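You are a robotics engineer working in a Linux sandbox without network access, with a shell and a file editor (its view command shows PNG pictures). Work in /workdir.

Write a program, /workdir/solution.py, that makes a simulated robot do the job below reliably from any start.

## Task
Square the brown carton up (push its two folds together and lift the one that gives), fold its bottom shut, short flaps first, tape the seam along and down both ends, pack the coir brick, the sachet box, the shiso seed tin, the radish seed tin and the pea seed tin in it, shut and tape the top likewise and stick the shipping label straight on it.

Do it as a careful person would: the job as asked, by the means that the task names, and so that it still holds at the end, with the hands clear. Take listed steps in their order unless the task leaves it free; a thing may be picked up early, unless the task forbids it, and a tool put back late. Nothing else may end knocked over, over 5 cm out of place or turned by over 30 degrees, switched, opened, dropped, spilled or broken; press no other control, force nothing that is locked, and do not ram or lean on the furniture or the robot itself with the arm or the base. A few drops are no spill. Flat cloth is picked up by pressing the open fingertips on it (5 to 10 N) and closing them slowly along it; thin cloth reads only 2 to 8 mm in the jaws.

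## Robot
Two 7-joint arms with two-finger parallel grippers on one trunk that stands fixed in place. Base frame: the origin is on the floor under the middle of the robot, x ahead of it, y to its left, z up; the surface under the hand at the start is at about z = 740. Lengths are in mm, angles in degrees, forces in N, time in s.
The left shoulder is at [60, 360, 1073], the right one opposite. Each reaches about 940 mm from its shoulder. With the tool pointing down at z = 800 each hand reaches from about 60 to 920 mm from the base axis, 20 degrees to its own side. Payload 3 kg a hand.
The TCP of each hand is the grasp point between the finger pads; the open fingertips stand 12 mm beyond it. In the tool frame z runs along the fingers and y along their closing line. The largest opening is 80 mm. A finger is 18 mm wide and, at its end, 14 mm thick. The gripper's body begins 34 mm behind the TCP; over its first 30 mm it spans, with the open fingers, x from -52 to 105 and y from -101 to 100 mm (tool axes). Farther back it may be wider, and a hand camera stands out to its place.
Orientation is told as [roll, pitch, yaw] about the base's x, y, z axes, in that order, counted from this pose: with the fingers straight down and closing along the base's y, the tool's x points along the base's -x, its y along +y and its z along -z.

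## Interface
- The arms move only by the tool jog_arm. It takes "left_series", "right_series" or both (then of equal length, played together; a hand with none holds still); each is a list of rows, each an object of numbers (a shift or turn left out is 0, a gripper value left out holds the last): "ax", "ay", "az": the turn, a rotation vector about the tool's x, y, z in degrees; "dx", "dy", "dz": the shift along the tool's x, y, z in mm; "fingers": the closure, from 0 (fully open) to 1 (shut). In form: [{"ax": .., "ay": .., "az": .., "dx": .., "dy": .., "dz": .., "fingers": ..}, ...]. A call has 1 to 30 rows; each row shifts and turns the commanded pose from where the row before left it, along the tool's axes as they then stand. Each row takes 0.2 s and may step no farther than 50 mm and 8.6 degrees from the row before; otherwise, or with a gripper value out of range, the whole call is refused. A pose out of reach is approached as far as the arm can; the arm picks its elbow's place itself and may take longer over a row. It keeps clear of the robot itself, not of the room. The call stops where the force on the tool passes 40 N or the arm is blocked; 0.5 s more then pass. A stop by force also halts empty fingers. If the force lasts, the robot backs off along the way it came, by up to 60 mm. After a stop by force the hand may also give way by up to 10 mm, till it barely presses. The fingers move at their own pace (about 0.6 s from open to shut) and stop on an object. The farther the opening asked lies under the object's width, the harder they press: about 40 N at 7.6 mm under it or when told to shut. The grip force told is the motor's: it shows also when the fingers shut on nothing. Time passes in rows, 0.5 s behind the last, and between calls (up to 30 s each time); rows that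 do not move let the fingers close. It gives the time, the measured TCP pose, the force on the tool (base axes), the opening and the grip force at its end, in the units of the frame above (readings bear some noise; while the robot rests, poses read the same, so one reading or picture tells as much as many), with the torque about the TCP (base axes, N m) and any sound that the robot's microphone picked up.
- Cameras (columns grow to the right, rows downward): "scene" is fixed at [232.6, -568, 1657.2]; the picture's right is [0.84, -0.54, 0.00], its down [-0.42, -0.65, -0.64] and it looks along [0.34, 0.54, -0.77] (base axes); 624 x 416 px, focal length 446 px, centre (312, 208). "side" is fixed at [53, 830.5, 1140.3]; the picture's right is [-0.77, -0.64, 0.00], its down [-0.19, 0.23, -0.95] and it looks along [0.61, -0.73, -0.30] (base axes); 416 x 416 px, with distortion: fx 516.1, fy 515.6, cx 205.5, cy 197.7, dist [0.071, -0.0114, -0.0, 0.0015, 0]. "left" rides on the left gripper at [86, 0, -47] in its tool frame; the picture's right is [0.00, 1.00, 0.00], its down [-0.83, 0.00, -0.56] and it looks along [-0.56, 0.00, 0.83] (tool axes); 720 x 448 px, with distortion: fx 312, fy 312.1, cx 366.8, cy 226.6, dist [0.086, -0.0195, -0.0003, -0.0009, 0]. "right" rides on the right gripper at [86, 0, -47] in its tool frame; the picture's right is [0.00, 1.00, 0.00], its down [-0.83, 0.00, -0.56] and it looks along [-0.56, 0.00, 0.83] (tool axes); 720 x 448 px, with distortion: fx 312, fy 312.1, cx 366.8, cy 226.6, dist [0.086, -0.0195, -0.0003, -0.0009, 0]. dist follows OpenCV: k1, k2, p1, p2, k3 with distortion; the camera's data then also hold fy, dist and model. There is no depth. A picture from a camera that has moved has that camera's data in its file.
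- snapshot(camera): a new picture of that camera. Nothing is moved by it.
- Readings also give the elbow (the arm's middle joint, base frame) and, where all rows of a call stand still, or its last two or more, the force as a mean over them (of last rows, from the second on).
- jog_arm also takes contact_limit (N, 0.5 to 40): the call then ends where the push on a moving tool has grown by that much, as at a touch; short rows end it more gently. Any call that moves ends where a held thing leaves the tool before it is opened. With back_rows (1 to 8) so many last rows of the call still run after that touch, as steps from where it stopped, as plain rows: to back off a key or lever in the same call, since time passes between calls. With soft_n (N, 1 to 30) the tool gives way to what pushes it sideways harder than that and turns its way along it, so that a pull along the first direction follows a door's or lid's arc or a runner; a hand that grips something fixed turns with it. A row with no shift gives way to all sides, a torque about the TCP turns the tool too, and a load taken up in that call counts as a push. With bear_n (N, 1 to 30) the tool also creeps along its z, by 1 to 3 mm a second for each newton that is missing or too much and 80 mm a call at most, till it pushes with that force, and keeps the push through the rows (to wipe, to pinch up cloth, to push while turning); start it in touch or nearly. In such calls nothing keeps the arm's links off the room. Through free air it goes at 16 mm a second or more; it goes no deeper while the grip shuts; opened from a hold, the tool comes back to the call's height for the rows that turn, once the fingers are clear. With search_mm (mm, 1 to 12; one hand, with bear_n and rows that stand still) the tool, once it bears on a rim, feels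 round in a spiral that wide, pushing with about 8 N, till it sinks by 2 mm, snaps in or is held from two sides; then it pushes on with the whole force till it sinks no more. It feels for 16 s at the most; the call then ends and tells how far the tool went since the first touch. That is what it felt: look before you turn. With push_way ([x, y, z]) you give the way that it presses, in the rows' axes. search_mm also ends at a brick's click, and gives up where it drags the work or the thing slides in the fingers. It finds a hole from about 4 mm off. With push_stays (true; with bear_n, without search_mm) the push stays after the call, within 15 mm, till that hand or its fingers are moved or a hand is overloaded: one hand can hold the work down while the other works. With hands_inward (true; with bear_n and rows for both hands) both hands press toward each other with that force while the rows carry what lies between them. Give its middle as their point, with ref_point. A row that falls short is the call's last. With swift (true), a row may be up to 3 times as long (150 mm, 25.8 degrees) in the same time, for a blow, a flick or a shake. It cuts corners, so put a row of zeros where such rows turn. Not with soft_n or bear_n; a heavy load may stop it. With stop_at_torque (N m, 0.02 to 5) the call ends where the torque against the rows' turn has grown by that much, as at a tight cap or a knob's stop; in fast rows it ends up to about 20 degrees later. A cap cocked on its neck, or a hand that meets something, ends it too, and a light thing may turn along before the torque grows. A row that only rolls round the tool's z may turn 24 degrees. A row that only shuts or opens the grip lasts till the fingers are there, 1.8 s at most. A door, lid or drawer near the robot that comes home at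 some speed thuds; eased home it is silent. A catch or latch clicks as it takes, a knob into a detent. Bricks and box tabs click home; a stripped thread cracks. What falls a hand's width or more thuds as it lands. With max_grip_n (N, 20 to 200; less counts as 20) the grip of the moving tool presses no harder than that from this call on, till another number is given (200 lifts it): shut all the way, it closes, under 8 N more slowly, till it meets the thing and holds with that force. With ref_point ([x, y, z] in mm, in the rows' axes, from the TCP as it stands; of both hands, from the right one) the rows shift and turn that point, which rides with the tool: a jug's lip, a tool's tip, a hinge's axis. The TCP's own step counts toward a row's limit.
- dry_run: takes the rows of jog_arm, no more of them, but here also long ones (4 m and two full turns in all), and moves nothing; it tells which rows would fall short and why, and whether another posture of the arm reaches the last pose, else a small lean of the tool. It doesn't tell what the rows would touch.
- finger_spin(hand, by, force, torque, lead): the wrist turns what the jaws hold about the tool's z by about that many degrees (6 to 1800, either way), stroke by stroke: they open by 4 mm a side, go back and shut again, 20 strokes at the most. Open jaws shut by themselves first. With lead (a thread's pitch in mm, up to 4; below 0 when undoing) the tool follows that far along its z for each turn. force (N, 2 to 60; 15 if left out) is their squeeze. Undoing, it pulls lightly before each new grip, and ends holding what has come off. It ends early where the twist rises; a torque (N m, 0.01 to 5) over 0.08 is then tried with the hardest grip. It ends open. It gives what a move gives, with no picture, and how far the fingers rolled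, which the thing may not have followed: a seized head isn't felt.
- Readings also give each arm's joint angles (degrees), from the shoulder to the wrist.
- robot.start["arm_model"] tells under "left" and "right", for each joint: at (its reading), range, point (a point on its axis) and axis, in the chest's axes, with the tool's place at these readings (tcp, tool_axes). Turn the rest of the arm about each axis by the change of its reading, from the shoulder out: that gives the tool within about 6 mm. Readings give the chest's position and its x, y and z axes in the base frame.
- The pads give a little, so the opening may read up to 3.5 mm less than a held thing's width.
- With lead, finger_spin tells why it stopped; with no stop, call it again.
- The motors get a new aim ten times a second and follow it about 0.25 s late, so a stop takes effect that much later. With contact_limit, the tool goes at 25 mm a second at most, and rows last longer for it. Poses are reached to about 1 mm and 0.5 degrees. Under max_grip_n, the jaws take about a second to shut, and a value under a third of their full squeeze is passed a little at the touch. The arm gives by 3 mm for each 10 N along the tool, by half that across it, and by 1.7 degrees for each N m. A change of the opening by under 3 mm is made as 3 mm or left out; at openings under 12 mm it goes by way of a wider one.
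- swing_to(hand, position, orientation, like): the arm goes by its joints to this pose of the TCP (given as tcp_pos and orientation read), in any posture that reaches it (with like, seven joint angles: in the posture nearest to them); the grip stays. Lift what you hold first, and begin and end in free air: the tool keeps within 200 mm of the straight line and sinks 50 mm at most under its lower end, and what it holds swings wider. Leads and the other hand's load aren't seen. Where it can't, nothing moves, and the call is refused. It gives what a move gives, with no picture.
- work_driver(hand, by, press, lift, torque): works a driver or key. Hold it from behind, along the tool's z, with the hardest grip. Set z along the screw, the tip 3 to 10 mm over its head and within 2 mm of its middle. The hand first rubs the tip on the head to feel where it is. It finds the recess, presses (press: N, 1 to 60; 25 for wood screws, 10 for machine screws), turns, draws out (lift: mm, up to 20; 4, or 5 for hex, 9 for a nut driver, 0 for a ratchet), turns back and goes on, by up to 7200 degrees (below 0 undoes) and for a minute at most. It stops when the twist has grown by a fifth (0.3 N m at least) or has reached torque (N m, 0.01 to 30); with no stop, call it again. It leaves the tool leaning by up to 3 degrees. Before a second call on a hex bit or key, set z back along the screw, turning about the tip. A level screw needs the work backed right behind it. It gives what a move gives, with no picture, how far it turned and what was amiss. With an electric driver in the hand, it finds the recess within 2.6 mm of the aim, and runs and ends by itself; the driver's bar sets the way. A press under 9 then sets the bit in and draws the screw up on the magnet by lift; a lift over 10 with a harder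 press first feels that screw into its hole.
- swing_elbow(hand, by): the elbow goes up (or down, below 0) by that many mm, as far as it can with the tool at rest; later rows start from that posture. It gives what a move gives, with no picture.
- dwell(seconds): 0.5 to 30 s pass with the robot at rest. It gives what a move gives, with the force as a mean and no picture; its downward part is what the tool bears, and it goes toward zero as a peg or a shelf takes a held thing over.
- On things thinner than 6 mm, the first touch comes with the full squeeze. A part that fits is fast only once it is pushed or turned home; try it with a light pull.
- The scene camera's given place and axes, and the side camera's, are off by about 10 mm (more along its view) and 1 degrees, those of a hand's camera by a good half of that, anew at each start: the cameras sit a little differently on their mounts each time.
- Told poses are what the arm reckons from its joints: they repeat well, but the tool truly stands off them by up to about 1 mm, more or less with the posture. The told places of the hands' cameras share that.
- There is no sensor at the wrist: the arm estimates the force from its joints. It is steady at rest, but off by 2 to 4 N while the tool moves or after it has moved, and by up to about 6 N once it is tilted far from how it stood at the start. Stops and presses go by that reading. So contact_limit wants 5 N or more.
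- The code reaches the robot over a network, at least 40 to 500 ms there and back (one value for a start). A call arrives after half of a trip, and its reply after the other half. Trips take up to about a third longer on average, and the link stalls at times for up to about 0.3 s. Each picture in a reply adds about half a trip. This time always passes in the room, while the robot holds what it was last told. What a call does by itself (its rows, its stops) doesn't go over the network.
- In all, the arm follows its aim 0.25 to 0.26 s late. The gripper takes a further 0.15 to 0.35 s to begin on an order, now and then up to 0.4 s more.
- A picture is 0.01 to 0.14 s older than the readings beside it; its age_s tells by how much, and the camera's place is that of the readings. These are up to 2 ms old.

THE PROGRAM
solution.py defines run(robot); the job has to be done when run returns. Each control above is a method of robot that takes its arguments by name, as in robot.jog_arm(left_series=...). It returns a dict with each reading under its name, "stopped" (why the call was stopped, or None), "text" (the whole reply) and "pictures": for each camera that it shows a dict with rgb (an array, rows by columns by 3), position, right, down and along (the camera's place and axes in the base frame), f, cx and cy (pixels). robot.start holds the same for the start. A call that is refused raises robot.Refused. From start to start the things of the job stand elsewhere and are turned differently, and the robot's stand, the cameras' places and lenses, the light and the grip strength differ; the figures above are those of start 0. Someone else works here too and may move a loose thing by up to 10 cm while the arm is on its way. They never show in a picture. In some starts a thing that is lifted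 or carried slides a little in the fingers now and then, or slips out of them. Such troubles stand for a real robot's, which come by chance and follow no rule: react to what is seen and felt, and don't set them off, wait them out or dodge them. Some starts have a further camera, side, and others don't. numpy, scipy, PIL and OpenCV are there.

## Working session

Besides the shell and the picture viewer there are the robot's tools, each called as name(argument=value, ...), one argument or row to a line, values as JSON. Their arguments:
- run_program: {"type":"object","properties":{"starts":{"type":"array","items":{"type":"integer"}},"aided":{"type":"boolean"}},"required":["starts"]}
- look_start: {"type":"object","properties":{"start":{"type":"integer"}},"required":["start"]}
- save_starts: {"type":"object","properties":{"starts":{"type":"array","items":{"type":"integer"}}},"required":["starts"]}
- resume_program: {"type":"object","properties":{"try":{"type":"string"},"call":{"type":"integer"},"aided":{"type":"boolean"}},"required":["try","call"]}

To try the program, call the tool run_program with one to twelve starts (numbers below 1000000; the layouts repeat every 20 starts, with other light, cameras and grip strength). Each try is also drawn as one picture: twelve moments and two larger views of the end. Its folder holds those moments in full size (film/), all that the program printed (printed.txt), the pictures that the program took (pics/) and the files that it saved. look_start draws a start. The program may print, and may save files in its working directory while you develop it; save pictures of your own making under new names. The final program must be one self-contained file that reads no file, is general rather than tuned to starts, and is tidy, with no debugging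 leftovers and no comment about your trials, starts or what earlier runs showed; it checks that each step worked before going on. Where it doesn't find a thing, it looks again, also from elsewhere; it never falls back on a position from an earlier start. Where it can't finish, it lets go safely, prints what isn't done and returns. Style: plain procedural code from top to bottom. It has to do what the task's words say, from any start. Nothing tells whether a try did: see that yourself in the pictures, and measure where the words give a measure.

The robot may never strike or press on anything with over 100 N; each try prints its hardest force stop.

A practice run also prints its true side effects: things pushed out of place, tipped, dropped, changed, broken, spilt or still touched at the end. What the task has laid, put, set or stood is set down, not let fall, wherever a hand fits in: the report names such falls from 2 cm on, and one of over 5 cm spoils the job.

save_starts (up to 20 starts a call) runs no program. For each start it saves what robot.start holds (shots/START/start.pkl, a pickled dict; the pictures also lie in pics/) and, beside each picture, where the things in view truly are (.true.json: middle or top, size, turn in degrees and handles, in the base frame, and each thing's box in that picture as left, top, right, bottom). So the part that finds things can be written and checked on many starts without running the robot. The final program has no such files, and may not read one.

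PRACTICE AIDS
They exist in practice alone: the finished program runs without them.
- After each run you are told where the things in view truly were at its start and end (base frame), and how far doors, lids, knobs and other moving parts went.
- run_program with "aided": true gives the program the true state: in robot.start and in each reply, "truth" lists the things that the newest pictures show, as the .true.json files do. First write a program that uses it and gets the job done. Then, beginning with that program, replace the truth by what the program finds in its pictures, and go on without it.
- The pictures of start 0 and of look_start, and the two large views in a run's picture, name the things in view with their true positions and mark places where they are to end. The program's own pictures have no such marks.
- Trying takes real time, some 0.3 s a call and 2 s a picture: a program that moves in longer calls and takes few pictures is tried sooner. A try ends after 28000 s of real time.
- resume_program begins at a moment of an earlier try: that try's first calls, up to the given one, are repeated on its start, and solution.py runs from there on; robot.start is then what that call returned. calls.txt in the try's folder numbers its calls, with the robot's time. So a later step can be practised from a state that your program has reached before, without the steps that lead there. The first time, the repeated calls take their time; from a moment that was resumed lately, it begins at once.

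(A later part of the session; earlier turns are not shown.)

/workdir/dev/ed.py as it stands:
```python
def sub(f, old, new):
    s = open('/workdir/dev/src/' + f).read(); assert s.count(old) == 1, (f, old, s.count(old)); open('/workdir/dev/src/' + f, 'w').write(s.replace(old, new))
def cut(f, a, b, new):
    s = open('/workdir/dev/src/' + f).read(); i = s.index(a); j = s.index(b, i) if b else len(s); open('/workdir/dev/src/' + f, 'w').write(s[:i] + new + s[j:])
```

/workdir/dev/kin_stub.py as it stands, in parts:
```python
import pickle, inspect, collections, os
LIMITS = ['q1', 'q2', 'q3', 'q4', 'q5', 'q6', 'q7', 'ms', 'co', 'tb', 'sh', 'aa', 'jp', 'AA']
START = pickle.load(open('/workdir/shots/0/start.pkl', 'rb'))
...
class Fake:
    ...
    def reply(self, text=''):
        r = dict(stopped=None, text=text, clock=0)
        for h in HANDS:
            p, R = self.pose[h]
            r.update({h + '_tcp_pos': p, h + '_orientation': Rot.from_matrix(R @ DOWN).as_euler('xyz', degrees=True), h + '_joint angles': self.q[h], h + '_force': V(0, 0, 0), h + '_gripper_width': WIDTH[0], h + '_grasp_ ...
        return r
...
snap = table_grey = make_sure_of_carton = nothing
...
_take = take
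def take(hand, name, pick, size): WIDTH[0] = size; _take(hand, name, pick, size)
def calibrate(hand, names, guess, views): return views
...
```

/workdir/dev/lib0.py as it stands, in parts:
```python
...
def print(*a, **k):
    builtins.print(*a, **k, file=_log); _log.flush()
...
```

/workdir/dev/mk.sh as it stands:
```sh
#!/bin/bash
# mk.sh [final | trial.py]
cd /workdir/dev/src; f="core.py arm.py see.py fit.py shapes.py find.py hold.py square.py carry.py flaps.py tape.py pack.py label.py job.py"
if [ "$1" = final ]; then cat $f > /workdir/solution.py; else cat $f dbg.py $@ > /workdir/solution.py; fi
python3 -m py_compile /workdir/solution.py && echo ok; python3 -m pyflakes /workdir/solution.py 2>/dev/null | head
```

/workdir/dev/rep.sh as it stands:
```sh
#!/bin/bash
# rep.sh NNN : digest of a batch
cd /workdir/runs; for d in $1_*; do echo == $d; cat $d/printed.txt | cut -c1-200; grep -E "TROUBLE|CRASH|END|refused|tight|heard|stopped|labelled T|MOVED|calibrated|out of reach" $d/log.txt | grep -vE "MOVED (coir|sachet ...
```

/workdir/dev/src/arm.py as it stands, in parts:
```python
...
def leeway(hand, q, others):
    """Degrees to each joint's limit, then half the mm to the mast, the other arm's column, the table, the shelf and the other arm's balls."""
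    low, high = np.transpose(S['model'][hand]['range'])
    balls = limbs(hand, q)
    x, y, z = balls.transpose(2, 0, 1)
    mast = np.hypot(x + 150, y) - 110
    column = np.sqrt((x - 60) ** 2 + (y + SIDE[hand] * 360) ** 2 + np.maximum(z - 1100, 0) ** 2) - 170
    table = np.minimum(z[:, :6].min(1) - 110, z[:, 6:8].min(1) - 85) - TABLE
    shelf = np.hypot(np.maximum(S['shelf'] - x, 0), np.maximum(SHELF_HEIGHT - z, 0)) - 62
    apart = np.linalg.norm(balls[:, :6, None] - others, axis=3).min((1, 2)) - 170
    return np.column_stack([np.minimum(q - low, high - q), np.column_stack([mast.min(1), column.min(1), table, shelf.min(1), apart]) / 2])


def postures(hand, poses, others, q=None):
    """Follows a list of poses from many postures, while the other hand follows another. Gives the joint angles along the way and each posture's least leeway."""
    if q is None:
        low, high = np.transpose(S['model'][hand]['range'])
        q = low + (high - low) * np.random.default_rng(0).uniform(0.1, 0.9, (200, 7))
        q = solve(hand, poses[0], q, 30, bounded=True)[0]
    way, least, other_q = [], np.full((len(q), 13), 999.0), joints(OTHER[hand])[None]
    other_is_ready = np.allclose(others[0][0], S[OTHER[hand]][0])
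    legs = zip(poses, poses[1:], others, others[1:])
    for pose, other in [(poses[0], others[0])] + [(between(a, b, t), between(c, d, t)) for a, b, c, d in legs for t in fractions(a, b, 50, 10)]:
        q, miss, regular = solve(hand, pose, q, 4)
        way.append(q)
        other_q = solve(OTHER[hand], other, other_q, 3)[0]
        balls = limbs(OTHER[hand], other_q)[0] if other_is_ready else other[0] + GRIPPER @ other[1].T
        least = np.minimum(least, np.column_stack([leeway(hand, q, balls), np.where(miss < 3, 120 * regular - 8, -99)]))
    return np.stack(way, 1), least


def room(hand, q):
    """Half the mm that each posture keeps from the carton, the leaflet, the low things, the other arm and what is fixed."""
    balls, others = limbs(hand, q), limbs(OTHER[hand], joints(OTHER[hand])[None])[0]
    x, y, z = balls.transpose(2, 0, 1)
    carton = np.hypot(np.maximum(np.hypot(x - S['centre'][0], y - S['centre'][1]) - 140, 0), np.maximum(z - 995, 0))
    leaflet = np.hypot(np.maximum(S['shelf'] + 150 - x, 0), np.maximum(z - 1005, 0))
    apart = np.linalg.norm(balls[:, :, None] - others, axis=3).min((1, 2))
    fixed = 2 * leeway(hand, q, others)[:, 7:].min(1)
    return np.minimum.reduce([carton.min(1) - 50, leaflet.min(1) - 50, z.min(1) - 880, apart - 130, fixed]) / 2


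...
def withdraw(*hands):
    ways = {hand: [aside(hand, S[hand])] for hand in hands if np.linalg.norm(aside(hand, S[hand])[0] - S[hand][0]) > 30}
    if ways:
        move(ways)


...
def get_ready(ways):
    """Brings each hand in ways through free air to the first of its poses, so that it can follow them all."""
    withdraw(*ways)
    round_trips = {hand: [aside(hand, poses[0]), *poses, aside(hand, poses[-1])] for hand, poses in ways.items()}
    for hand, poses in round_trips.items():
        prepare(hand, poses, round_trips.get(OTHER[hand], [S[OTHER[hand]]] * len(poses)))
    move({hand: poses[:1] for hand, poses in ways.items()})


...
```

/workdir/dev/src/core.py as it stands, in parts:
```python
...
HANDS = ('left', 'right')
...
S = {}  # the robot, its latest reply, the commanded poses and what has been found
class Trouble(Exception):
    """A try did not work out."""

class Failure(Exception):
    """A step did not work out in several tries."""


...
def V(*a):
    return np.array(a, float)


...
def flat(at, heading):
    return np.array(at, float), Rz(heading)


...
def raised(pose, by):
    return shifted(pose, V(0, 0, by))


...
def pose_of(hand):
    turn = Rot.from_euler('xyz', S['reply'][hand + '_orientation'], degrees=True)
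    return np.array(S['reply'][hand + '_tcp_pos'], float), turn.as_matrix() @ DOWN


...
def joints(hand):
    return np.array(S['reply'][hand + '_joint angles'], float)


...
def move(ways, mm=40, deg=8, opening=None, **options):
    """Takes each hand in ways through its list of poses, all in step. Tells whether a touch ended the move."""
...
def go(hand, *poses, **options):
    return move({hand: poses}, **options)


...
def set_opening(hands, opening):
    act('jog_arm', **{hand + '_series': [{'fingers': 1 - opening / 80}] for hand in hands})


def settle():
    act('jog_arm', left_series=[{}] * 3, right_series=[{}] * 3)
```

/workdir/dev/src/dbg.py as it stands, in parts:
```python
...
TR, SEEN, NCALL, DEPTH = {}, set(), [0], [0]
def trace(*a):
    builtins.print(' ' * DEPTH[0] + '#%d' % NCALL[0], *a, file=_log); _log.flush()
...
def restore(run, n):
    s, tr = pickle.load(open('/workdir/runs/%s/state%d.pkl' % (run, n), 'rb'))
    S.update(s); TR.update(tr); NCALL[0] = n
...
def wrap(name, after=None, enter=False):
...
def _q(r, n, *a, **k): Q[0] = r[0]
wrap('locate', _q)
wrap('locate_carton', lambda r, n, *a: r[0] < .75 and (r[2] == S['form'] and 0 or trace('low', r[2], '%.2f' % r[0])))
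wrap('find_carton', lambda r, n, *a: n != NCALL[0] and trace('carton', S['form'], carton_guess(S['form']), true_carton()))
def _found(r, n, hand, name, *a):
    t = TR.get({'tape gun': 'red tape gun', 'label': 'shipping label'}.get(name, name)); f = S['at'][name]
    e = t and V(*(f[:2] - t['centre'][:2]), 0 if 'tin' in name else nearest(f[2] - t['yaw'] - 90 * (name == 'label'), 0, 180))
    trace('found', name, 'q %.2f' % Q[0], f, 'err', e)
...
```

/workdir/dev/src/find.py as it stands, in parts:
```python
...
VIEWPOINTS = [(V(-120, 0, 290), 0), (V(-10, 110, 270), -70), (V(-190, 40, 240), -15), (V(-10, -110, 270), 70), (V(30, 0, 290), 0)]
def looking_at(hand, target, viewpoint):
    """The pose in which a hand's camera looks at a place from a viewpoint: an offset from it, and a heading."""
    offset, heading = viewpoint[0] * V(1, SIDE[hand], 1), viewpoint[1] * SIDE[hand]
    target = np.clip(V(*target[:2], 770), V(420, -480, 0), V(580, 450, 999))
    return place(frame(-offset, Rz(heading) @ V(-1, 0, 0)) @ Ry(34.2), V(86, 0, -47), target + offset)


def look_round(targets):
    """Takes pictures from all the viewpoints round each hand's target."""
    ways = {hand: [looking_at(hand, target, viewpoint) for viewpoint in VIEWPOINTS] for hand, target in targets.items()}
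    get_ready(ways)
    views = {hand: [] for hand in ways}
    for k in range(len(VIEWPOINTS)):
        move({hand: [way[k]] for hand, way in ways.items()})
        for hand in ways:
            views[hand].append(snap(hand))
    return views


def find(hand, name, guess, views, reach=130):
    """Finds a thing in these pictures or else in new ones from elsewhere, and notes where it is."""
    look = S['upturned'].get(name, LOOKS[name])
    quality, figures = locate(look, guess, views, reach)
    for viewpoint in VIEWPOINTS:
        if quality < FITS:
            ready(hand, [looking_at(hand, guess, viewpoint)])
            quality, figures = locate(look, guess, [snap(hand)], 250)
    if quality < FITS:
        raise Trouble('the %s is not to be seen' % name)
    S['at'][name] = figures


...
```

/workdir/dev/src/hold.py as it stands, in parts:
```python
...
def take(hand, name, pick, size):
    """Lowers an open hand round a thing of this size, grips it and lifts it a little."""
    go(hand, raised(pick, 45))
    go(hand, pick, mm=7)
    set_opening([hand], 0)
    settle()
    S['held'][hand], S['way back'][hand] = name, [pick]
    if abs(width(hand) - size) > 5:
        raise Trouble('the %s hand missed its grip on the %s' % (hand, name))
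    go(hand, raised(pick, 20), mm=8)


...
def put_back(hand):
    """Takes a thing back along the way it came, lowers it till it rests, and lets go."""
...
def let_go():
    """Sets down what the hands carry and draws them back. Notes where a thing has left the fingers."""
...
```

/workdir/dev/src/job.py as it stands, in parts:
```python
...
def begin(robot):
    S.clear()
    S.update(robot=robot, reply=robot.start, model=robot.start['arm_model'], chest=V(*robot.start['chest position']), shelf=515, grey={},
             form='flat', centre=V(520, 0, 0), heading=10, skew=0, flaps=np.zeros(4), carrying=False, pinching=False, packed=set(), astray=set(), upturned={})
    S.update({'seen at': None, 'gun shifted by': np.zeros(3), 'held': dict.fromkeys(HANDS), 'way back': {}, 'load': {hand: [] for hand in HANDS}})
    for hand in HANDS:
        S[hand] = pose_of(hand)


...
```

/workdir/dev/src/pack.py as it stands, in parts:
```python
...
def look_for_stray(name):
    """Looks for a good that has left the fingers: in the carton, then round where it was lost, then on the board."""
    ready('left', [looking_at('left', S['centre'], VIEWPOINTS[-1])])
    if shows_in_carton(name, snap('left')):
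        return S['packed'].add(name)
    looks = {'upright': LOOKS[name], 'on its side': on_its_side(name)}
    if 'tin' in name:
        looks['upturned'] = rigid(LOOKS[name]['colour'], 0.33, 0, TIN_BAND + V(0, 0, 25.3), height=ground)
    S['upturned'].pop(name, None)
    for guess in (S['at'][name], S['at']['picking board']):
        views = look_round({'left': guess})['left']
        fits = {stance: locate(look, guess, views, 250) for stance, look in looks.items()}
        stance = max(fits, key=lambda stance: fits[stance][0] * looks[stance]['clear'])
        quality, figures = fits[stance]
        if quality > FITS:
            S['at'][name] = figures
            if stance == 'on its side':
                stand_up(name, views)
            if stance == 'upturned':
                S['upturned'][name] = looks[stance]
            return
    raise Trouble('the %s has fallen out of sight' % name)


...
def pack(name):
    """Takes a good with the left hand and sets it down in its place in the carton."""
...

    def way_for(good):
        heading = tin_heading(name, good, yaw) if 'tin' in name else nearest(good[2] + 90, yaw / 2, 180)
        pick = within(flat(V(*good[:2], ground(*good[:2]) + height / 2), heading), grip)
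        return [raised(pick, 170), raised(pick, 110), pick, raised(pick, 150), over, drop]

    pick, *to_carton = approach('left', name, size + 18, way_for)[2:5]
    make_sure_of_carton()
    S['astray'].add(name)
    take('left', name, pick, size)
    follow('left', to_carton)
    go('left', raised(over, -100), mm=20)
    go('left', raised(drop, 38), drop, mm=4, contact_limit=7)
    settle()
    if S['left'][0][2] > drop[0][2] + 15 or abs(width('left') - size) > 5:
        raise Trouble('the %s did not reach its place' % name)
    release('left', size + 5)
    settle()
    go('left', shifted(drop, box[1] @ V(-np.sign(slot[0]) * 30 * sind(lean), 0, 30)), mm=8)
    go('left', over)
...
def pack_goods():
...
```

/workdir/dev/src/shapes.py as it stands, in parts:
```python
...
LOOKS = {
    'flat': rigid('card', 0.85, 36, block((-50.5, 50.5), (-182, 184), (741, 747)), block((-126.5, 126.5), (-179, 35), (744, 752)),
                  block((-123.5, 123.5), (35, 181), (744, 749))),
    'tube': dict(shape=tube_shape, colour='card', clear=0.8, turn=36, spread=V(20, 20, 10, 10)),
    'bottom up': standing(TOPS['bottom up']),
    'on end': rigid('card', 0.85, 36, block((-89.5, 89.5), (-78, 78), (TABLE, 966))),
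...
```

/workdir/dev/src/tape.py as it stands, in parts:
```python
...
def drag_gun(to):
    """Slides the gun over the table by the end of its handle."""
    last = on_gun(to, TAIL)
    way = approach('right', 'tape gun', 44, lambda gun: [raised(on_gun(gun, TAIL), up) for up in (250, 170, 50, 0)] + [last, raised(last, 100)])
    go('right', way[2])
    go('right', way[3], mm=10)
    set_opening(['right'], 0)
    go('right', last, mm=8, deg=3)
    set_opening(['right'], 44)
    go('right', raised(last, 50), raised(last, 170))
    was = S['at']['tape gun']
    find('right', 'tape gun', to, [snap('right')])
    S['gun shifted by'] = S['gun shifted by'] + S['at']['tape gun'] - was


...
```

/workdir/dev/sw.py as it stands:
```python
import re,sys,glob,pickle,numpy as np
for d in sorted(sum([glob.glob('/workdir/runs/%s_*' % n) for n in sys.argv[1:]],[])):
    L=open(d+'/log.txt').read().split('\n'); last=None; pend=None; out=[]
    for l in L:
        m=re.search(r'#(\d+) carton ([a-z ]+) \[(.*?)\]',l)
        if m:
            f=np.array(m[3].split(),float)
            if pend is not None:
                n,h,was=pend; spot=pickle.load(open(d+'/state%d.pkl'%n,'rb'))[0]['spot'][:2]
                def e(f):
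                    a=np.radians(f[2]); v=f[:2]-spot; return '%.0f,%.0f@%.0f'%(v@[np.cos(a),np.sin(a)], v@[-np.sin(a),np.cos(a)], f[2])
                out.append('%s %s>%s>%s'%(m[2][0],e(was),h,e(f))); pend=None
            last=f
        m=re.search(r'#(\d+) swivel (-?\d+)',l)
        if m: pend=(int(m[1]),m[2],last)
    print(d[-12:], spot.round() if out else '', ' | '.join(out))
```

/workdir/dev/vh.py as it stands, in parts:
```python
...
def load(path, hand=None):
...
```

```bash
/workdir/dev/rep.sh 112; python3 /workdir/dev/sw.py 112
```

```text
== 112_start205
The carton is packed, taped and labelled.
 #40 calibrated [ 1.8 -0.8 -1.5 -0.7  0.1 -0.2] 0.51
 #40 calibrated [-3.4  3.7 -0.6 -0.3  0.1 -0. ] 0.47
#1049 labelled True q 1.02 {'centre': [520.0, 28.0, 845.0], 'yaw': -61.0, 'tilt': 0}
#1049 END t=1699 cpu 80
== 112_start209
Stopped, because a hand fell short of its aim. Not done: packing the goods, folding its top, taping its top, sticking the label on.
 #39 calibrated [ 2.1 -0.9 -3.3  0.3  0.1  0.2] 0.47
 #39 calibrated [ 4.2 -0.5  0.9 -0.3 -0.3  0.1] 0.52
 #513 ['stops so far: 1, the hardest at 48 N', 'stopped in row 7 (left hand): the force on the tool passed its limit at 48 N (the readings are from after the stop); the commanded pose is now the measured one']
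 #513 TROUBLE stopped in row 7 (left hand): the force on the tool passed its limit at 48 N (the readings are from after the stop); the commanded pose is now the measured one [('pack', 1387), ('take', 786), ('go', 181), ('move', 174)] L [445.9 347.2 793.5] [-2.
 #516 tight left -99/12
 #518 ['left hand out of reach, approached as far as the arm can: row 5 (row 5: the arm is stretched; short by 7.0 mm and 0.0 degrees)', 'stops so far: 1, the hardest at 48 N']
 #518 TROUBLE a hand fell short of its aim [('look_for_stray', 1337), ('ready', 365), ('get_ready', 361), ('move', 174)] L [600.4 -33.5 987.2] [-1.2  0.3 -0.4] R [ 516.8 -340.6 1075.5] [-0.9  0.  -0.7]
 #520 ['left hand out of reach, approached as far as the arm can: row 1 (row 1: the arm is stretched; short by 10.0 mm and 0.0 degrees)', 'stops so far: 1, the hardest at 48 N']
 #522 tight left -99/12
 #524 ['left hand out of reach, approached as far as the arm can: row 6 (row 6: the arm is stretched; short by 35.0 mm and 0.0 degrees)', 'stops so far: 1, the hardest at 48 N']
 #524 TROUBLE a hand fell short of its aim [('look_for_stray', 1337), ('ready', 365), ('get_ready', 361), ('move', 174)] L [599.7 -38.9 986.8] [-0.2 -1.2 -0.6] R [ 517.  -340.8 1075.6] [0.  0.1 0.3]
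 #526 ['left hand out of reach, approached as far as the arm can: row 1 (row 1: the arm is stretched; short by 11.0 mm and 0.0 degrees)', 'stops so far: 1, the hardest at 48 N']
 #528 tight left -99/12
 #530 ['left hand out of reach, approached as far as the arm can: row 6 (row 6: the arm is stretched; short by 36.0 mm and 0.0 degrees)', 'stops so far: 1, the hardest at 48 N']
== 112_start212
Stopped, because a hand fell short of its aim. Not done: packing the goods, folding its top, taping its top, sticking the label on.
 #34 calibrated [ 1.1  0.5  2.9  0.   0.3 -0.3] 0.54
 #34 calibrated [ 2.1 -1.4  1.9  0.1 -0.8  0.1] 0.47
 #623 TROUBLE the left hand missed its grip on the pea seed tin [('pack', 1387), ('take', 791)] L [733.1 353.3 780.6] [-1.5  0.6  0.2] R [ 521.1 -333.  1075. ] [-0.5  1.6  0. ]
 #628 tight left -99/12
 #630 ['left hand out of reach, approached as far as the arm can: row 5 (row 5: the arm is stretched; short by 5.0 mm and 0.0 degrees)']
 #630 TROUBLE a hand fell short of its aim [('look_for_stray', 1337), ('ready', 365), ('get_ready', 361), ('move', 174)] L [607.1 -27.4 987.4] [-1.3  1.4  0.6] R [ 520.6 -333.3 1074.2] [-2.6  2.7 -0.8]
 #632 ['left hand out of reach, approached as far as the arm can: row 1 (row 1: the arm is stretched; short by 11.0 mm and 0.0 degrees)']
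 #634 tight left -99/12
 #636 ['left hand out of reach, approached as far as the arm can: row 6 (row 6: the arm is stretched; short by 37.0 mm and 0.0 degrees)']
 #636 TROUBLE a hand fell short of its aim [('look_for_stray', 1337), ('ready', 365), ('get_ready', 361), ('move', 174)] L [605.2 -30.6 985.6] [-2.   0.6  1. ] R [ 520.6 -333.4 1074.2] [-0.4  1.5  0.3]
 #638 ['left hand out of reach, approached as far as the arm can: row 1 (row 1: the arm is stretched; short by 11.0 mm and 0.0 degrees)']
 #640 ['left hand out of reach, approached as far as the arm can: row 2 (row 2: joint 4 at its end (1 is at the shoulder); short by 35.0 mm and 0.0 degrees)']
 #640 TROUBLE a hand fell short of its aim [('look_for_stray', 1337), ('ready', 365), ('get_ready', 357), ('withdraw', 329)] L [ 606.2    6.9 1006.5] [-1.   0.   0.5] R [ 520.7 -333.3 1074.2] [-2.  -0.2 -0.2]
 #642 ['left hand out of reach, approached as far as the arm can: row 2 (row 2: the arm is stretched; short by 8.0 mm and 0.0 degrees)']
== 112_start217
Stopped, because a hand fell short of its aim. Not done: packing the goods, folding its top, taping its top, sticking the label on.
 #36 calibrated [-2.  -3.8  5.8 -0.2  0.  -0.6] 0.54
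 #36 calibrated [-0.2 -2.4 -4.2 -0.2  0.2  0.2] 0.51
 #582 ['stopped in row 5 (left hand): the held thing left the tool; the commanded pose is now the measured one']
 #582 TROUBLE stopped in row 5 (left hand): the held thing left the tool; the commanded pose is now the measured one [('pack', 1388), ('follow', 798), ('go', 181), ('move', 174)] L [422.7 347.4 931.4] [0.6 1.  0. ] R [ 528.7 -242.3 1075. ] [ 0.8 -2.7 -0.1]
 #587 tight left 1/12
 #595 tight left 1/3
 #605 ["left hand out of reach, approached as far as the arm can: row 8 (row 8: the arm would meet the robot's body; short by 6.0 mm and 3.0 degrees)"]
 #605 TROUBLE a hand fell short of its aim [('look_for_stray', 1345), ('look_round', 648), ('move', 174)] L [325.8 366.7 970.8] [1.3 2.  0. ] R [ 527.8 -243.1 1075.5] [ 1.1 -1.8 -0.2]
 #609 tight left 1/12
 #613 tight left 1/3
 #622 ["left hand out of reach, approached as far as the arm can: row 8 (row 8: the arm would meet the robot's body; short by 5.0 mm and 3.0 degrees)"]
 #622 TROUBLE a hand fell short of its aim [('look_for_stray', 1345), ('look_round', 648), ('move', 174)] L [324.5 367.5 970.8] [ 0.5  1.7 -0.3] R [ 527.6 -243.1 1075.6] [ 2.1 -1.4 -0.2]
 #626 tight left 1/12
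 #630 tight left 1/3
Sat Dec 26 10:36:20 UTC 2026
112_start205 [498.  56.] b 0,1@0>-50>1,2@-50 | b 1,1@-49>40>-4,1@38 | b -4,1@38>130>-1,-3@-51 | b -1,-3@-51>0>1,1@-2 | u -0,0@0>-50>-2,2@-48 | u -1,1@-48>40>4,1@39 | u 4,1@39>130>-1,5@-53 | u -1,5@-53>30>4,0@29
112_start209 [ 537. -111.] b -0,0@0>-50>-2,1@-50 | b -3,5@-48>40>-6,1@39 | b -6,1@39>130>-1,-4@-50 | b -1,-5@-50>0>2,1@-2 | u -1,-0@0>-50>-1,2@-48
112_start212 [ 550. -106.] b 0,0@0>-50>-1,1@-50 | b -2,3@-49>40>-5,0@40 | b -5,0@40>130>1,-5@-51 | b 0,-4@-51>0>-1,-0@-0 | u -0,-1@0>-50>-4,-0@-49
112_start217 [550. -14.] b -1,1@-0>-50>1,0@-50 | b -2,-1@-51>40>1,1@37 | b 1,1@37>130>-2,9@-53 | b -2,8@-53>0>4,0@-2 | u -5,1@0>-50>-2,-0@-49
```

```bash
cd /workdir/runs; grep -A7 -E "^#[0-9]+ pack coir" 112_start209/log.txt | cut -c1-330 | head -9; grep -A6 -E "^#[0-9]+ pack pea" 112_start212/log.txt | cut -c1-230 | head -8; sed -n 505,514p 112_start209/calls.txt; sed -n 614,624p 112_start212/calls.txt; ls 112_start209/pics | tail -40 | tr '\n' ' '; python3 - <<'E'
import pickle,glob
for run,name,a,b in (('112_start209','coir brick','p0500','p0516'),('112_start212','pea seed tin','p0610','p0626')):
    for f in sorted(glob.glob(run+'/p0*.pkl')):
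        if a<=f.split('/')[1]<=b:
            p=pickle.load(open(f,'rb')); print(f, p['all'][name]['centre'], name in [t['name'] for t in p['truth']], p['reply']['clock'], p['reply']['left_tcp_pos'])
E
```

```text
#503 pack coir brick t=840
 #509 found coir brick q 1.25 [443.2 350.   25.6] err [0.2 1.  0.6]
 #512 MOVED coir brick [443.0, 349.0, 763.0] 25.0 -> [473.0, 348.0, 763.0] 26.0 0
 #513 ['stops so far: 1, the hardest at 48 N', 'stopped in row 7 (left hand): the force on the tool passed its limit at 48 N (the readings are from after the stop); the commanded pose is now the measured one']
 #513 TROUBLE stopped in row 7 (left hand): the force on the tool passed its limit at 48 N (the readings are from after the stop); the commanded pose is now the measured one [('pack', 1387), ('take', 786), ('go', 181), ('move', 174)] L [445.9 347.2 793.5] [-2.3 -2.5  4.5] R [ 516.9 -340.7 1075. ] [ 1.7 -0.6  0.1]
#514 let_go t=852
 #515 ['stops so far: 1, the hardest at 48 N']
 #516 ['stops so far: 1, the hardest at 48 N']
#605 pack pea seed tin t=1050
 #612 carton upright [ 541.  -103.   -48.8   -0.8  -66.6  -67.1  -73.3  -69.7] true [483.0, -154.0, 792.0] 131.0/90 baT=-67 frT=-68 leT=-73 riT=-74
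 #617 found pea seed tin q 1.08 [730.7 351.3   2.2] err [0.7 0.3 0. ]
 #623 TROUBLE the left hand missed its grip on the pea seed tin [('pack', 1387), ('take', 791)] L [733.1 353.3 780.6] [-1.5  0.6  0.2] R [ 521.1 -333.  1075. ] [-0.5  1.6  0. ]
#624 let_go t=1078
#627 look_for_stray pea seed tin t=1084
 #628 tight left -99/12
505 842.9 s jog_arm
506 844.1 s jog_arm
507 845.7 s jog_arm
508 846.9 s jog_arm
509 847.0 s snapshot
510 847.3 s snapshot
511 847.5 s snapshot
512 849.4 s jog_arm
513 851.5 s jog_arm
514 851.6 s snapshot
614 1066.4 s jog_arm
615 1068.1 s jog_arm
616 1069.4 s jog_arm
617 1069.6 s snapshot
618 1069.9 s snapshot
619 1070.2 s snapshot
620 1072.4 s jog_arm
621 1074.6 s jog_arm
622 1076.3 s jog_arm
623 1077.6 s jog_arm
624 1077.8 s snapshot
498_right.json 498_right.png 503_left.json 503_left.png 504_right.json 504_right.png 517_left.json 517_left.png 518_right.json 518_right.png 522_left.json 522_left.png 523_right.json 523_right.png 536_left.json 536_left.png 537_right.json 537_right.png 541_left.json 541_left.png 542_right.json 542_right.png 554_left.json 554_left.png 555_right.json 555_right.png 561_left.json 561_left.png 562_left.json 562_left.png 563_right.json 563_right.png 567_scene.json 567_scene.png 572_scene.json 572_scene.png 578_scene.json 578_scene.png 584_scene.json 584_scene.png 112_start209/p0502l_find_carton.pkl [443.0, 349.0, 763.0] True 839.5 [516.3, 120.1, 1074.9]
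112_start209/p0503r_find_carton.pkl [443.0, 349.0, 763.0] True 839.5 [516.3, 120.1, 1074.9]
112_start209/p0509l_approach.pkl [443.0, 349.0, 763.0] True 846.9 [444.5, 346.2, 888.5]
112_start209/p0510l_make_sure_of_carton.pkl [443.0, 349.0, 763.0] True 846.9 [444.5, 346.2, 888.5]
112_start209/p0511r_make_sure_of_carton.pkl [443.0, 349.0, 763.0] True 846.9 [444.5, 346.2, 888.5]
112_start209/p0514s_get_in.pkl [473.0, 348.0, 763.0] True 851.5 [445.9, 347.2, 793.5]
112_start212/p0611l_find_carton.pkl [730.0, 351.0, 766.0] True 1059.8 [521.0, 128.1, 1074.2]
112_start212/p0612r_find_carton.pkl [730.0, 351.0, 766.0] True 1059.8 [521.0, 128.1, 1074.2]
112_start212/p0617l_approach.pkl [730.0, 351.0, 766.0] True 1069.4 [732.5, 356.0, 889.2]
112_start212/p0618l_make_sure_of_carton.pkl [730.0, 351.0, 766.0] True 1069.4 [732.5, 356.0, 889.2]
112_start212/p0619r_make_sure_of_carton.pkl [730.0, 351.0, 766.0] True 1069.4 [732.5, 356.0, 889.2]
112_start212/p0624s_get_in.pkl [650.0, 348.0, 766.0] True 1077.6 [732.4, 355.5, 779.2]
```

```bash
cd /workdir/dev; python3 - <<'E'
from ed import *
sub('core.py', '''class Failure(Exception):''', '''class FellShort(Trouble):
    """An arm could not follow its way."""


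class Failure(Exception):''')
sub('core.py', """            for hand in ways:
                S[hand] = pose_of(hand)
            if reply['stopped'] and 'contact_limit' in options and 'left the tool' not in reply['stopped']:
                return True
            raise Trouble(reply['stopped'] or 'a hand fell short of its aim')
""", """            for hand in ways:
                S[hand] = pose_of(hand)
                if hand + ' hand out of reach' in reply['text']:
                    S['dead ends'][hand].append(joints(hand))
            if not reply['stopped']:
                raise FellShort('a hand fell short of its aim')
            if 'contact_limit' in options and 'left the tool' not in reply['stopped']:
                return True
            raise Trouble(reply['stopped'])
""")
sub('arm.py', '''"""Degrees to each joint's limit, then half the mm''', '''"""Degrees to each joint's limit and to where the arm has got stuck, then half the mm''')
sub('arm.py', """    return np.column_stack([np.minimum(q - low, high - q), np""", """    stuck = abs(q[:, None] - np.reshape(S['dead ends'][hand], (-1, 7))).max(2).min(1, initial=999) - 15
    return np.column_stack([np.minimum(q - low, high - q), stuck, np""")
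sub('arm.py', "[:, 7:].min(1)", "[:, 8:].min(1)")
sub('arm.py', "(len(q), 13)", "(len(q), 14)")
sub('arm.py', """    withdraw(*ways)
""", """    with suppress(FellShort):
        withdraw(*ways)
""")
sub('find.py', "V(420, -480, 0), V(580", "V(460, -480, 0), V(580")
sub('find.py', """        move({hand: [way[k]] for hand, way in ways.items()})
""", """        with suppress(FellShort):
            move({hand: [way[k]] for hand, way in ways.items()})
""")
sub('job.py', """'way back': {}, 'load': {hand: [] for hand in HANDS}})""", """'way back': {}})
    S.update({key: {hand: [] for hand in HANDS} for key in ('load', 'dead ends')})""")
sub('pack.py', "S['centre'], VIEWPOINTS[-1])", "S['centre'], VIEWPOINTS[1])")
sub('pack.py', """    S['astray'].add(name)
    take('left', name, pick, size)
""", """    take('left', name, pick, size)
    S['astray'].add(name)
""")
cut('hold.py', "def take(", "    set_opening([hand], 0)", '''def reach_round(hand, name, pick):
    """Lowers an open hand round a thing, after a last look from close by."""
    go(hand, raised(pick, 45))
    settle()
    was = S['at'][name]
    quality, figures = locate(look_of(name), was, [snap(hand)], 60)
    if quality < 0.2 or np.linalg.norm(figures[:2] - was[:2]) > 8:
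        raise Trouble('the %s has been moved' % name)
    if go(hand, pick, mm=4, contact_limit=12):
        raise Trouble('the fingers did not pass round the %s' % name)


def take(hand, name, pick, size):
    """Grips a thing of this size and lifts it a little."""
    reach_round(hand, name, pick)
''')
sub('find.py', """def find(hand, name, guess, views, reach=130):""", """def look_of(name):
    return S['upturned'].get(name, LOOKS[name])


def find(hand, name, guess, views, reach=130):""")
sub('find.py', "look = S['upturned'].get(name, LOOKS[name])\n", "look = look_of(name)\n")
sub('tape.py', """    go('right', way[2])
    go('right', way[3], mm=10)
""", """    reach_round('right', 'tape gun', way[2])
""")
sub('tape.py', "for up in (250, 170, 50, 0)]", "for up in (250, 170, 0)]")
sub('dbg.py', "wrap('locate', _q)", """wrap('locate', _q)
_locate = locate
def locate(thing, guess, views, reach=130):
    r = _locate(thing, guess, views, reach)
    if reach == 60 and thing['colour'] != 'pale': trace('close look', thing['colour'], 'q %.2f' % r[0], r[1] - guess)
    return r""")
E
sed -i "s/'q7', 'ms'/'q7', 'de', 'ms'/" kin_stub.py
cat > src/t1.py <<'E'
def trial():
    restore('112_start212', 605); NCALL[0] = 605
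    pack_goods()
E
./mk.sh t1.py
```

```text
ok
```

resume_program(
  try="112_start212",
  call=605,
  aided=true,
)

```text
start 212: the program ran to its end; ended at 1267 s after 141 calls; force stops 0; side effects: none; picture: runs/113_start212/film.png
truly, at the start (base frame, mm): brown carton middle [537.0, -23.0, 742.0], turned -80.0 degrees; coir brick middle [643.0, 393.0, 763.0], turned -36.0 degrees; brown carton inside top [493.0, -31.0, 818.0], turned -80.0 degrees; sachet box middle [555.0, 283.0, 761.0], turned -43.0 degrees; shiso seed tin middle [615.0, 207.0, 766.0], turned -47.0 degrees; radish seed tin middle [672.0, 279.0, 766.0], turned -37.0 degrees; pea seed tin middle [730.0, 351.0, 766.0], turned -27.0 degrees; shipping label middle [622.0, -550.0, 815.0], turned -90.0 degrees; brown carton back wall middle [563.0, -171.0, 751.0], turned to 178.0 degrees (shut 90.0, open 0.0); brown carton back bottom flap middle [475.0, -186.0, 751.0], turned to 0.0 degrees (shut 90.0, open 0.0); picking board middle [635.0, 309.0, 743.0], turned -39.0 degrees; brown carton right wall middle [569.0, -206.0, 744.0], turned to 2.0 degrees (shut 90.0, open 0.0); brown carton back top flap middle [650.0, -156.0, 751.0], turned to 0.0 degrees (shut 90.0, open 0.0); brown carton right bottom flap middle [485.0, -220.0, 744.0], turned to -0.0 degrees (shut 90.0, open 0.0); brown carton front bottom flap middle [449.0, -39.0, 742.0], turned to 0.0 degrees (shut 90.0, open 0.0); brown carton left wall middle [531.0, 11.0, 748.0], turned to 2.0 degrees (shut 90.0, open 0.0)
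truly, at the end (base frame, mm): brown carton middle [474.0, -186.0, 792.0], turned 140.0 degrees; coir brick middle [489.0, -130.0, 763.0], turned -40.0 degrees; brown carton inside top [524.0, -128.0, 748.0], turned 140.0 degrees; sachet box middle [528.0, -172.0, 762.0], turned -39.0 degrees; shiso seed tin middle [571.0, -105.0, 766.0], turned -98.0 degrees; radish seed tin middle [498.0, -160.0, 798.0], turned -26.0 degrees; pea seed tin middle [541.0, -108.0, 804.0], turned -50.0 degrees; shipping label middle [622.0, -550.0, 815.0], turned -90.0 degrees; brown carton back top flap middle [595.0, -40.0, 856.0], turned to -70.6 degrees (shut 90.0, open 0.0); brown carton front top flap middle [452.0, -213.0, 858.0], turned to -67.7 degrees (shut 90.0, open 0.0); brown carton back wall middle [571.0, -67.0, 792.0], turned to 91.0 degrees (shut 90.0, open 0.0); brown carton left top flap middle [637.0, -222.0, 851.0], turned to -72.5 degrees (shut 90.0, open 0.0); brown carton right top flap middle [409.0, -32.0, 850.0], turned to -73.4 degrees (shut 90.0, open 0.0); brown carton left wall middle [609.0, -199.0, 792.0], turned to 89.0 degrees (shut 90.0, open 0.0); brown carton right wall middle [437.0, -55.0, 792.0], turned to 89.0 degrees (shut 90.0, open 0.0); brown carton back bottom flap middle [547.0, -96.0, 742.0], turned to 90.0 degrees (shut 90.0, open 0.0)
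truly, parts that move: brown carton back wall turns from 90 (shut) to 0 (open) degrees: 178 at the start, 45 to 178 on the way, 91 at the end; brown carton back bottom flap turns from 90 (shut) to 0 (open) degrees: 0 at the start, -88.8 to 90.3 on the way, 90 at the end; brown carton right wall turns from 90 (shut) to 0 (open) degrees: 2 at the start, 2 to 135 on the way, 89 at the end; brown carton back top flap turns from 90 (shut) to 0 (open) degrees: 0 at the start, -140.7 to 1.5 on the way, -70.6 at the end; brown carton right bottom flap turns from 90 (shut) to 0 (open) degrees: -0 at the start, -0 to 150.4 on the way, 89.7 at the end; brown carton front bottom flap turns from 90 (shut) to 0 (open) degrees: 0 at the start, -88 to 90.3 on the way, 90 at the end; brown carton left wall turns from 90 (shut) to 0 (open) degrees: 2 at the start, 2 to 135 on the way, 89 at the end; brown carton left top flap turns from 90 (shut) to 0 (open) degrees: 0 at the start, -126.6 to 0 on the way, -72.5 at the end
```

```bash
cd /workdir/runs/113_start212; cut -c1-200 log.txt
```

```text
#605 pack pea seed tin t=1050
 #612 carton upright [ 541.1 -103.2  -48.8   -0.8  -66.9  -67.1  -73.5  -69.8] true [483.0, -154.0, 792.0] 131.0/90 baT=-67 frT=-68 leT=-73 riT=-74
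 #617 found pea seed tin q 1.11 [730.4 351.5   0.7] err [0.4 0.5 0. ]
 #620 MOVED pea seed tin [730.0, 351.0, 766.0] -27.0 -> [680.0, 349.0, 766.0] -31.0 0
 #622 close look green q 0.10 [-61.5  -2.    0.5]
 #622 TROUBLE the pea seed tin has been moved [('pack', 1411), ('take', 812), ('reach_round', 805)] L [732.8 353.5 825.6] [-0.2  1.  -0.8] R [ 521.1 -333.  1075. ] [-1.2  1.7 -0.4]
#623 let_go t=1076
#625 pack pea seed tin t=1080
 #632 carton upright [ 541.1 -102.9  -48.8   -0.7  -66.6  -67.4  -73.5  -70.2] true [483.0, -154.0, 792.0] 131.0/90 baT=-67 frT=-68 leT=-73 riT=-74
 #637 found pea seed tin q 1.11 [650.8 347.9   0.4] err [ 0.8 -0.1  0. ]
 #643 found pea seed tin q 1.10 [651.2 348.4   0.4] err [1.2 0.4 0. ]
 #648 close look green q 1.11 [-0.1  0.3 -1.5]
 #654 ['heard: thud', 'stopped in row 10 (left hand): the held thing left the tool; the commanded pose is now the measured one']
 #654 TROUBLE stopped in row 10 (left hand): the held thing left the tool; the commanded pose is now the measured one [('pack', 1413), ('follow', 824), ('go', 189), ('move', 182)] L [600.7 108.4 950.9
#655 let_go t=1123
#658 look_for_stray pea seed tin t=1127
 #662 in carton False [('coir', [26.0, 24.0, 763.0], 5), ('sach', [-32.0, 34.0, 762.0], 8), ('shis', [-22.0, -47.0, 766.0], 6), ('radi', [-1.0, 43.0, 798.0], 5)]
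#675 pack pea seed tin t=1153
 #682 carton upright [ 541.1 -103.   -48.8   -0.8  -66.8  -67.2  -73.4  -69.9] true [483.0, -154.0, 792.0] 131.0/90 baT=-67 frT=-68 leT=-73 riT=-74
 #687 found pea seed tin q 0.89 [549.1  73.6  -1.2] err [ 1.1 -0.4  0. ]
 #692 close look green q 0.66 [ 0.4  2.1 -0.8]
 #693 ["stopped in row 10 (left hand): the force on the tool changed by as much as was asked; the commanded pose now lies on the row's line, as far along as the tool go"]
 #693 TROUBLE the fingers did not pass round the pea seed tin [('pack', 1411), ('take', 812), ('reach_round', 807)] L [555.   78.2 795.6] [-0.2  2.3  2.6] R [ 521.1 -332.9 1075. ] [-0.3  0.2 -0.1]
#694 let_go t=1182
#696 look_for_stray pea seed tin t=1187
 #700 in carton False [('coir', [18.0, 41.0, 763.0], 5), ('sach', [-40.0, 47.0, 762.0], 8), ('shis', [-26.0, -33.0, 766.0], 6), ('radi', [-9.0, 58.0, 798.0], 5)]
#713 pack pea seed tin t=1213
 #720 carton upright [ 533.8 -117.5  -45.2   -0.8  -81.9  -67.3  -73.   -70.1] true [479.0, -172.0, 792.0] 135.0/90 baT=-81 frT=-68 leT=-73 riT=-74
 #728 found pea seed tin q 0.93 [547.2  72.1  -2.4] err [1.2 0.1 0. ]
 #733 close look green q 1.05 [-0.3  0.1 -0. ]
 #741 ["stopped in row 13 (left hand): the force on the tool changed by as much as was asked; the commanded pose now lies on the row's line, as far along as the tool go"]
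#746 END t=1267 cpu 17
```

```bash
cd /workdir/dev; grep -h -B3 -A1 "left the tool" /workdir/runs/095_start30/log.txt /workdir/runs/095_start30/printed.txt 2>/dev/null | cut -c1-220 | head; cat > src/t1.py <<'E'
def trial():
    restore('112_start212', 605); NCALL[0] = 605
    name = 'pea seed tin'
    real = follow
    def there_and_back(hand, way):
        t0 = S['reply']['clock']
        try:
            real(hand, way)
            go('left', raised(way[-1], -30), mm=20)
        except Trouble:
            trace('SLIP after %.1f s' % (S['reply']['clock'] - t0), 'from', S['way back'][hand][0][0], 'at', S[hand][0], TR[name]['centre'], TR[name]['tilt']); raise
        trace('carried; in hand', S[hand][1].T @ (V(*TR[name]['centre']) - S[hand][0]), TR[name]['tilt'])
        put_back(hand); S['astray'].discard(name)
        raise Done()
    globals()['follow'] = there_and_back
    globals()['find_carton'] = lambda *a: flat(S['centre'], S['heading'])
    globals()['make_sure_of_carton'] = lambda: None
    for k in range(26):
        try:
            if name in S['astray']: look_for_stray(name)
            pack(name)
        except Done: pass
        except Trouble: let_go()
class Done(Exception): pass
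E
./mk.sh t1.py
```

```text
ready left direct 35/q4
shiso seed tin width 52.1 31.5 [ 0.2 -1.2 -1.1]
   MOVED #516 shiso seed tin [691.0, 553.0, 766.0] 92.0 -> [631.0, 451.0, 773.0] 74.0 L [673.4, 398.1, 938.3] R [581.6, -112.6, 1074.5]
   #516 t=848 ['heard: thud', 'stopped in row 13 (left hand): the held thing left the tool; the commanded pose is now the measured one']
    ~~~~^^^^^^^^^^^
--
    return move({hand: poses}, **options)
  File "solution.py", line 155, in move
    raise Trouble(reply['stopped'] or 'a hand fell short of its aim')
<run_path>.Trouble: stopped in row 13 (left hand): the held thing left the tool; the commanded pose is now the measured one
ok
```

resume_program(
  try="112_start212",
  call=605,
  aided=true,
)

```text
start 212: the program ran to its end; ended at 2153 s after 695 calls; force stops 11, the hardest at 60 N; side effects: none; picture: runs/114_start212/film.png
truly, at the start (base frame, mm): brown carton middle [537.0, -23.0, 742.0], turned -80.0 degrees; coir brick middle [643.0, 393.0, 763.0], turned -36.0 degrees; brown carton inside top [493.0, -31.0, 818.0], turned -80.0 degrees; sachet box middle [555.0, 283.0, 761.0], turned -43.0 degrees; shiso seed tin middle [615.0, 207.0, 766.0], turned -47.0 degrees; radish seed tin middle [672.0, 279.0, 766.0], turned -37.0 degrees; pea seed tin middle [730.0, 351.0, 766.0], turned -27.0 degrees; shipping label middle [622.0, -550.0, 815.0], turned -90.0 degrees; brown carton back wall middle [563.0, -171.0, 751.0], turned to 178.0 degrees (shut 90.0, open 0.0); brown carton back bottom flap middle [475.0, -186.0, 751.0], turned to 0.0 degrees (shut 90.0, open 0.0); picking board middle [635.0, 309.0, 743.0], turned -39.0 degrees; brown carton right wall middle [569.0, -206.0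, 744.0], turned to 2.0 degrees (shut 90.0, open 0.0); brown carton back top flap middle [650.0, -156.0, 751.0], turned to 0.0 degrees (shut 90.0, open 0.0); brown carton right bottom flap middle [485.0, -220.0, 744.0], turned to -0.0 degrees (shut 90.0, open 0.0); brown carton front bottom flap middle [449.0, -39.0, 742.0], turned to 0.0 degrees (shut 90.0, open 0.0); brown carton left wall middle [531.0, 11.0, 748.0], turned to 2.0 degrees (shut 90.0, open 0.0)
truly, at the end (base frame, mm): brown carton middle [549.0, -135.0, 792.0], turned 126.0 degrees; coir brick middle [575.0, -81.0, 763.0], turned -55.0 degrees; brown carton inside top [611.0, -89.0, 748.0], turned 126.0 degrees; sachet box middle [601.0, -130.0, 761.0], turned -54.0 degrees; shiso seed tin middle [660.0, -74.0, 766.0], turned -114.0 degrees; radish seed tin middle [577.0, -111.0, 798.0], turned -43.0 degrees; pea seed tin middle [565.0, 94.0, 766.0], turned -8.0 degrees; shipping label middle [622.0, -550.0, 815.0], turned -90.0 degrees; brown carton right top flap middle [522.0, 31.0, 850.0], turned to -74.0 degrees (shut 90.0, open 0.0); brown carton back top flap middle [700.0, -21.0, 858.0], turned to -67.8 degrees (shut 90.0, open 0.0); brown carton right wall middle [544.0, 2.0, 792.0], turned to 89.0 degrees (shut 90.0, open 0.0); brown carton back wall middle [671.0, -42.0, 792.0], turned to 91.0 degrees (shut 90.0, open 0.0); brown carton front top flap middle [521.0, -156.0, 858.0], turned to -67.4 degrees (shut 90.0, open 0.0); brown carton right bottom flap middle [567.0, -28.0, 745.0], turned to 89.7 degrees (shut 90.0, open 0.0); brown carton back bottom flap middle [641.0, -64.0, 742.0], turned to 90.0 degrees (shut 90.0, open 0.0); brown carton front bottom flap middle [580.0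, -112.0, 742.0], turned to 90.0 degrees (shut 90.0, open 0.0)
truly, parts that move: brown carton back wall turns from 90 (shut) to 0 (open) degrees: 178 at the start, 91 to 178 on the way, 91 at the end; brown carton back bottom flap turns from 90 (shut) to 0 (open) degrees: 0 at the start, 0 to 90 on the way, 90 at the end; brown carton right wall turns from 90 (shut) to 0 (open) degrees: 2 at the start, 2 to 89 on the way, 89 at the end; brown carton back top flap turns from 90 (shut) to 0 (open) degrees: 0 at the start, -81.1 to 0 on the way, -67.8 at the end; brown carton right bottom flap turns from 90 (shut) to 0 (open) degrees: -0 at the start, -0 to 89.8 on the way, 89.7 at the end; brown carton front bottom flap turns from 90 (shut) to 0 (open) degrees: 0 at the start, 0 to 90.1 on the way, 90 at the end; brown carton left wall turns from 90 (shut) to 0 (open) degrees: 2 at the start, 2 to 89 on the way, 89 at the end; brown carton front top flap turns from 90 (shut) to 0 (open) degrees: -68.1 at the start, -68.1 to -67.4 on the way, -67.4 at the end
```

```bash
cd /workdir/runs/114_start212; grep -E "SLIP|carried|TROUBLE|CRASH|stand_up|END" log.txt | cut -c1-150; grep "close look" log.txt | awk '{printf "%s ", $6}'
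```

```text
 #614 TROUBLE the pea seed tin has been moved [('pack', 1411), ('take', 812), ('reach_round', 805)] L [732.9 353.4 825.6] [-0.9  0.6  1. ] R [ 520.5 -
 #639 carried; in hand [ 1.3  2.2 16.5] 0
 #659 carried; in hand [ 0.7  2.9 16.3] 0
 #679 carried; in hand [ 2.3  2.8 15.7] 0
 #699 carried; in hand [ 2.3  2.8 15.7] 0
 #719 carried; in hand [ 2.9  2.1 15.9] 0
 #739 carried; in hand [ 3.   3.5 15.9] 0
 #759 carried; in hand [ 2.3  2.8 15.7] 0
 #779 carried; in hand [ 2.3  2.8 15.7] 0
 #799 carried; in hand [ 3.7  2.8 16.1] 0
 #819 carried; in hand [ 4.4  3.4 16.3] 0
 #838 SLIP after 4.4 s from [663.6 339.2 780.6] at [606.9 106.  950.4] [563.0, 81.0, 767.0] 88
 #838 TROUBLE stopped in row 9 (left hand): the held thing left the tool; the commanded pose is now the measured one [('pack', 1413), ('there_and_back
 #859 stand_up pea seed tin t=1475
 #891 TROUBLE the pea seed tin is not to be seen [('find', 678)] L [645.5 121.  968.7] [-2.2  3.   1. ] R [ 520.  -333.9 1074.2] [-1.1  2.5 -1.8]
 #913 stand_up pea seed tin t=1556
  #919 TROUBLE stopped in row 8 (left hand): the force on the tool passed its limit at 43 N (the readings are from after the stop); the commanded pose
 #941 stand_up pea seed tin t=1600
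 #975 TROUBLE the pea seed tin is not to be seen [('find', 678)] L [626.2  54.2 968.7] [-2.7  1.8  0.7] R [ 519.9 -334.1 1074.3] [-1.5  1.6 -0.5]
 #997 stand_up pea seed tin t=1684
 #1031 TROUBLE the pea seed tin is not to be seen [('find', 678)] L [638.4 143.4 968.7] [-0.2  2.5  0.7] R [ 519.8 -334.2 1074.4] [-1.5  1.8 -0.1]
 #1051 stand_up pea seed tin t=1764
  #1057 TROUBLE stopped in row 8 (left hand): the force on the tool passed its limit at 52 N (the readings are from after the stop); the commanded pos
 #1079 stand_up pea seed tin t=1809
  #1085 TROUBLE stopped in row 8 (left hand): the force on the tool passed its limit at 44 N (the readings are from after the stop); the commanded pos
 #1105 stand_up pea seed tin t=1848
  #1109 TROUBLE stopped in row 8 (left hand): the force on the tool passed its limit at 58 N (the readings are from after the stop); the commanded pos
 #1133 stand_up pea seed tin t=1889
  #1137 TROUBLE stopped in row 8 (left hand): the force on the tool passed its limit at 58 N (the readings are from after the stop); the commanded pos
 #1159 stand_up pea seed tin t=1927
  #1165 TROUBLE stopped in row 8 (left hand): the force on the tool passed its limit at 42 N (the readings are from after the stop); the commanded pos
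 #1185 stand_up pea seed tin t=1967
  #1191 TROUBLE stopped in row 8 (left hand): the force on the tool passed its limit at 40 N (the readings are from after the stop); the commanded pos
 #1213 stand_up pea seed tin t=2010
  #1217 TROUBLE stopped in row 8 (left hand): the force on the tool passed its limit at 60 N (the readings are from after the stop); the commanded pos
 #1239 stand_up pea seed tin t=2051
  #1245 TROUBLE stopped in row 8 (left hand): the force on the tool passed its limit at 50 N (the readings are from after the stop); the commanded pos
 #1265 stand_up pea seed tin t=2093
  #1271 TROUBLE stopped in row 8 (left hand): the force on the tool passed its limit at 40 N (the readings are from after the stop); the commanded pos
 #1293 stand_up pea seed tin t=2140
  #1297 TROUBLE stopped in row 8 (left hand): the force on the tool passed its limit at 45 N (the readings are from after the stop); the commanded pos
#1300 END t=2153 cpu 39
0.07 1.11 1.11 1.11 1.11 1.11 1.11 1.11 1.11 1.11 1.11 1.11 
```

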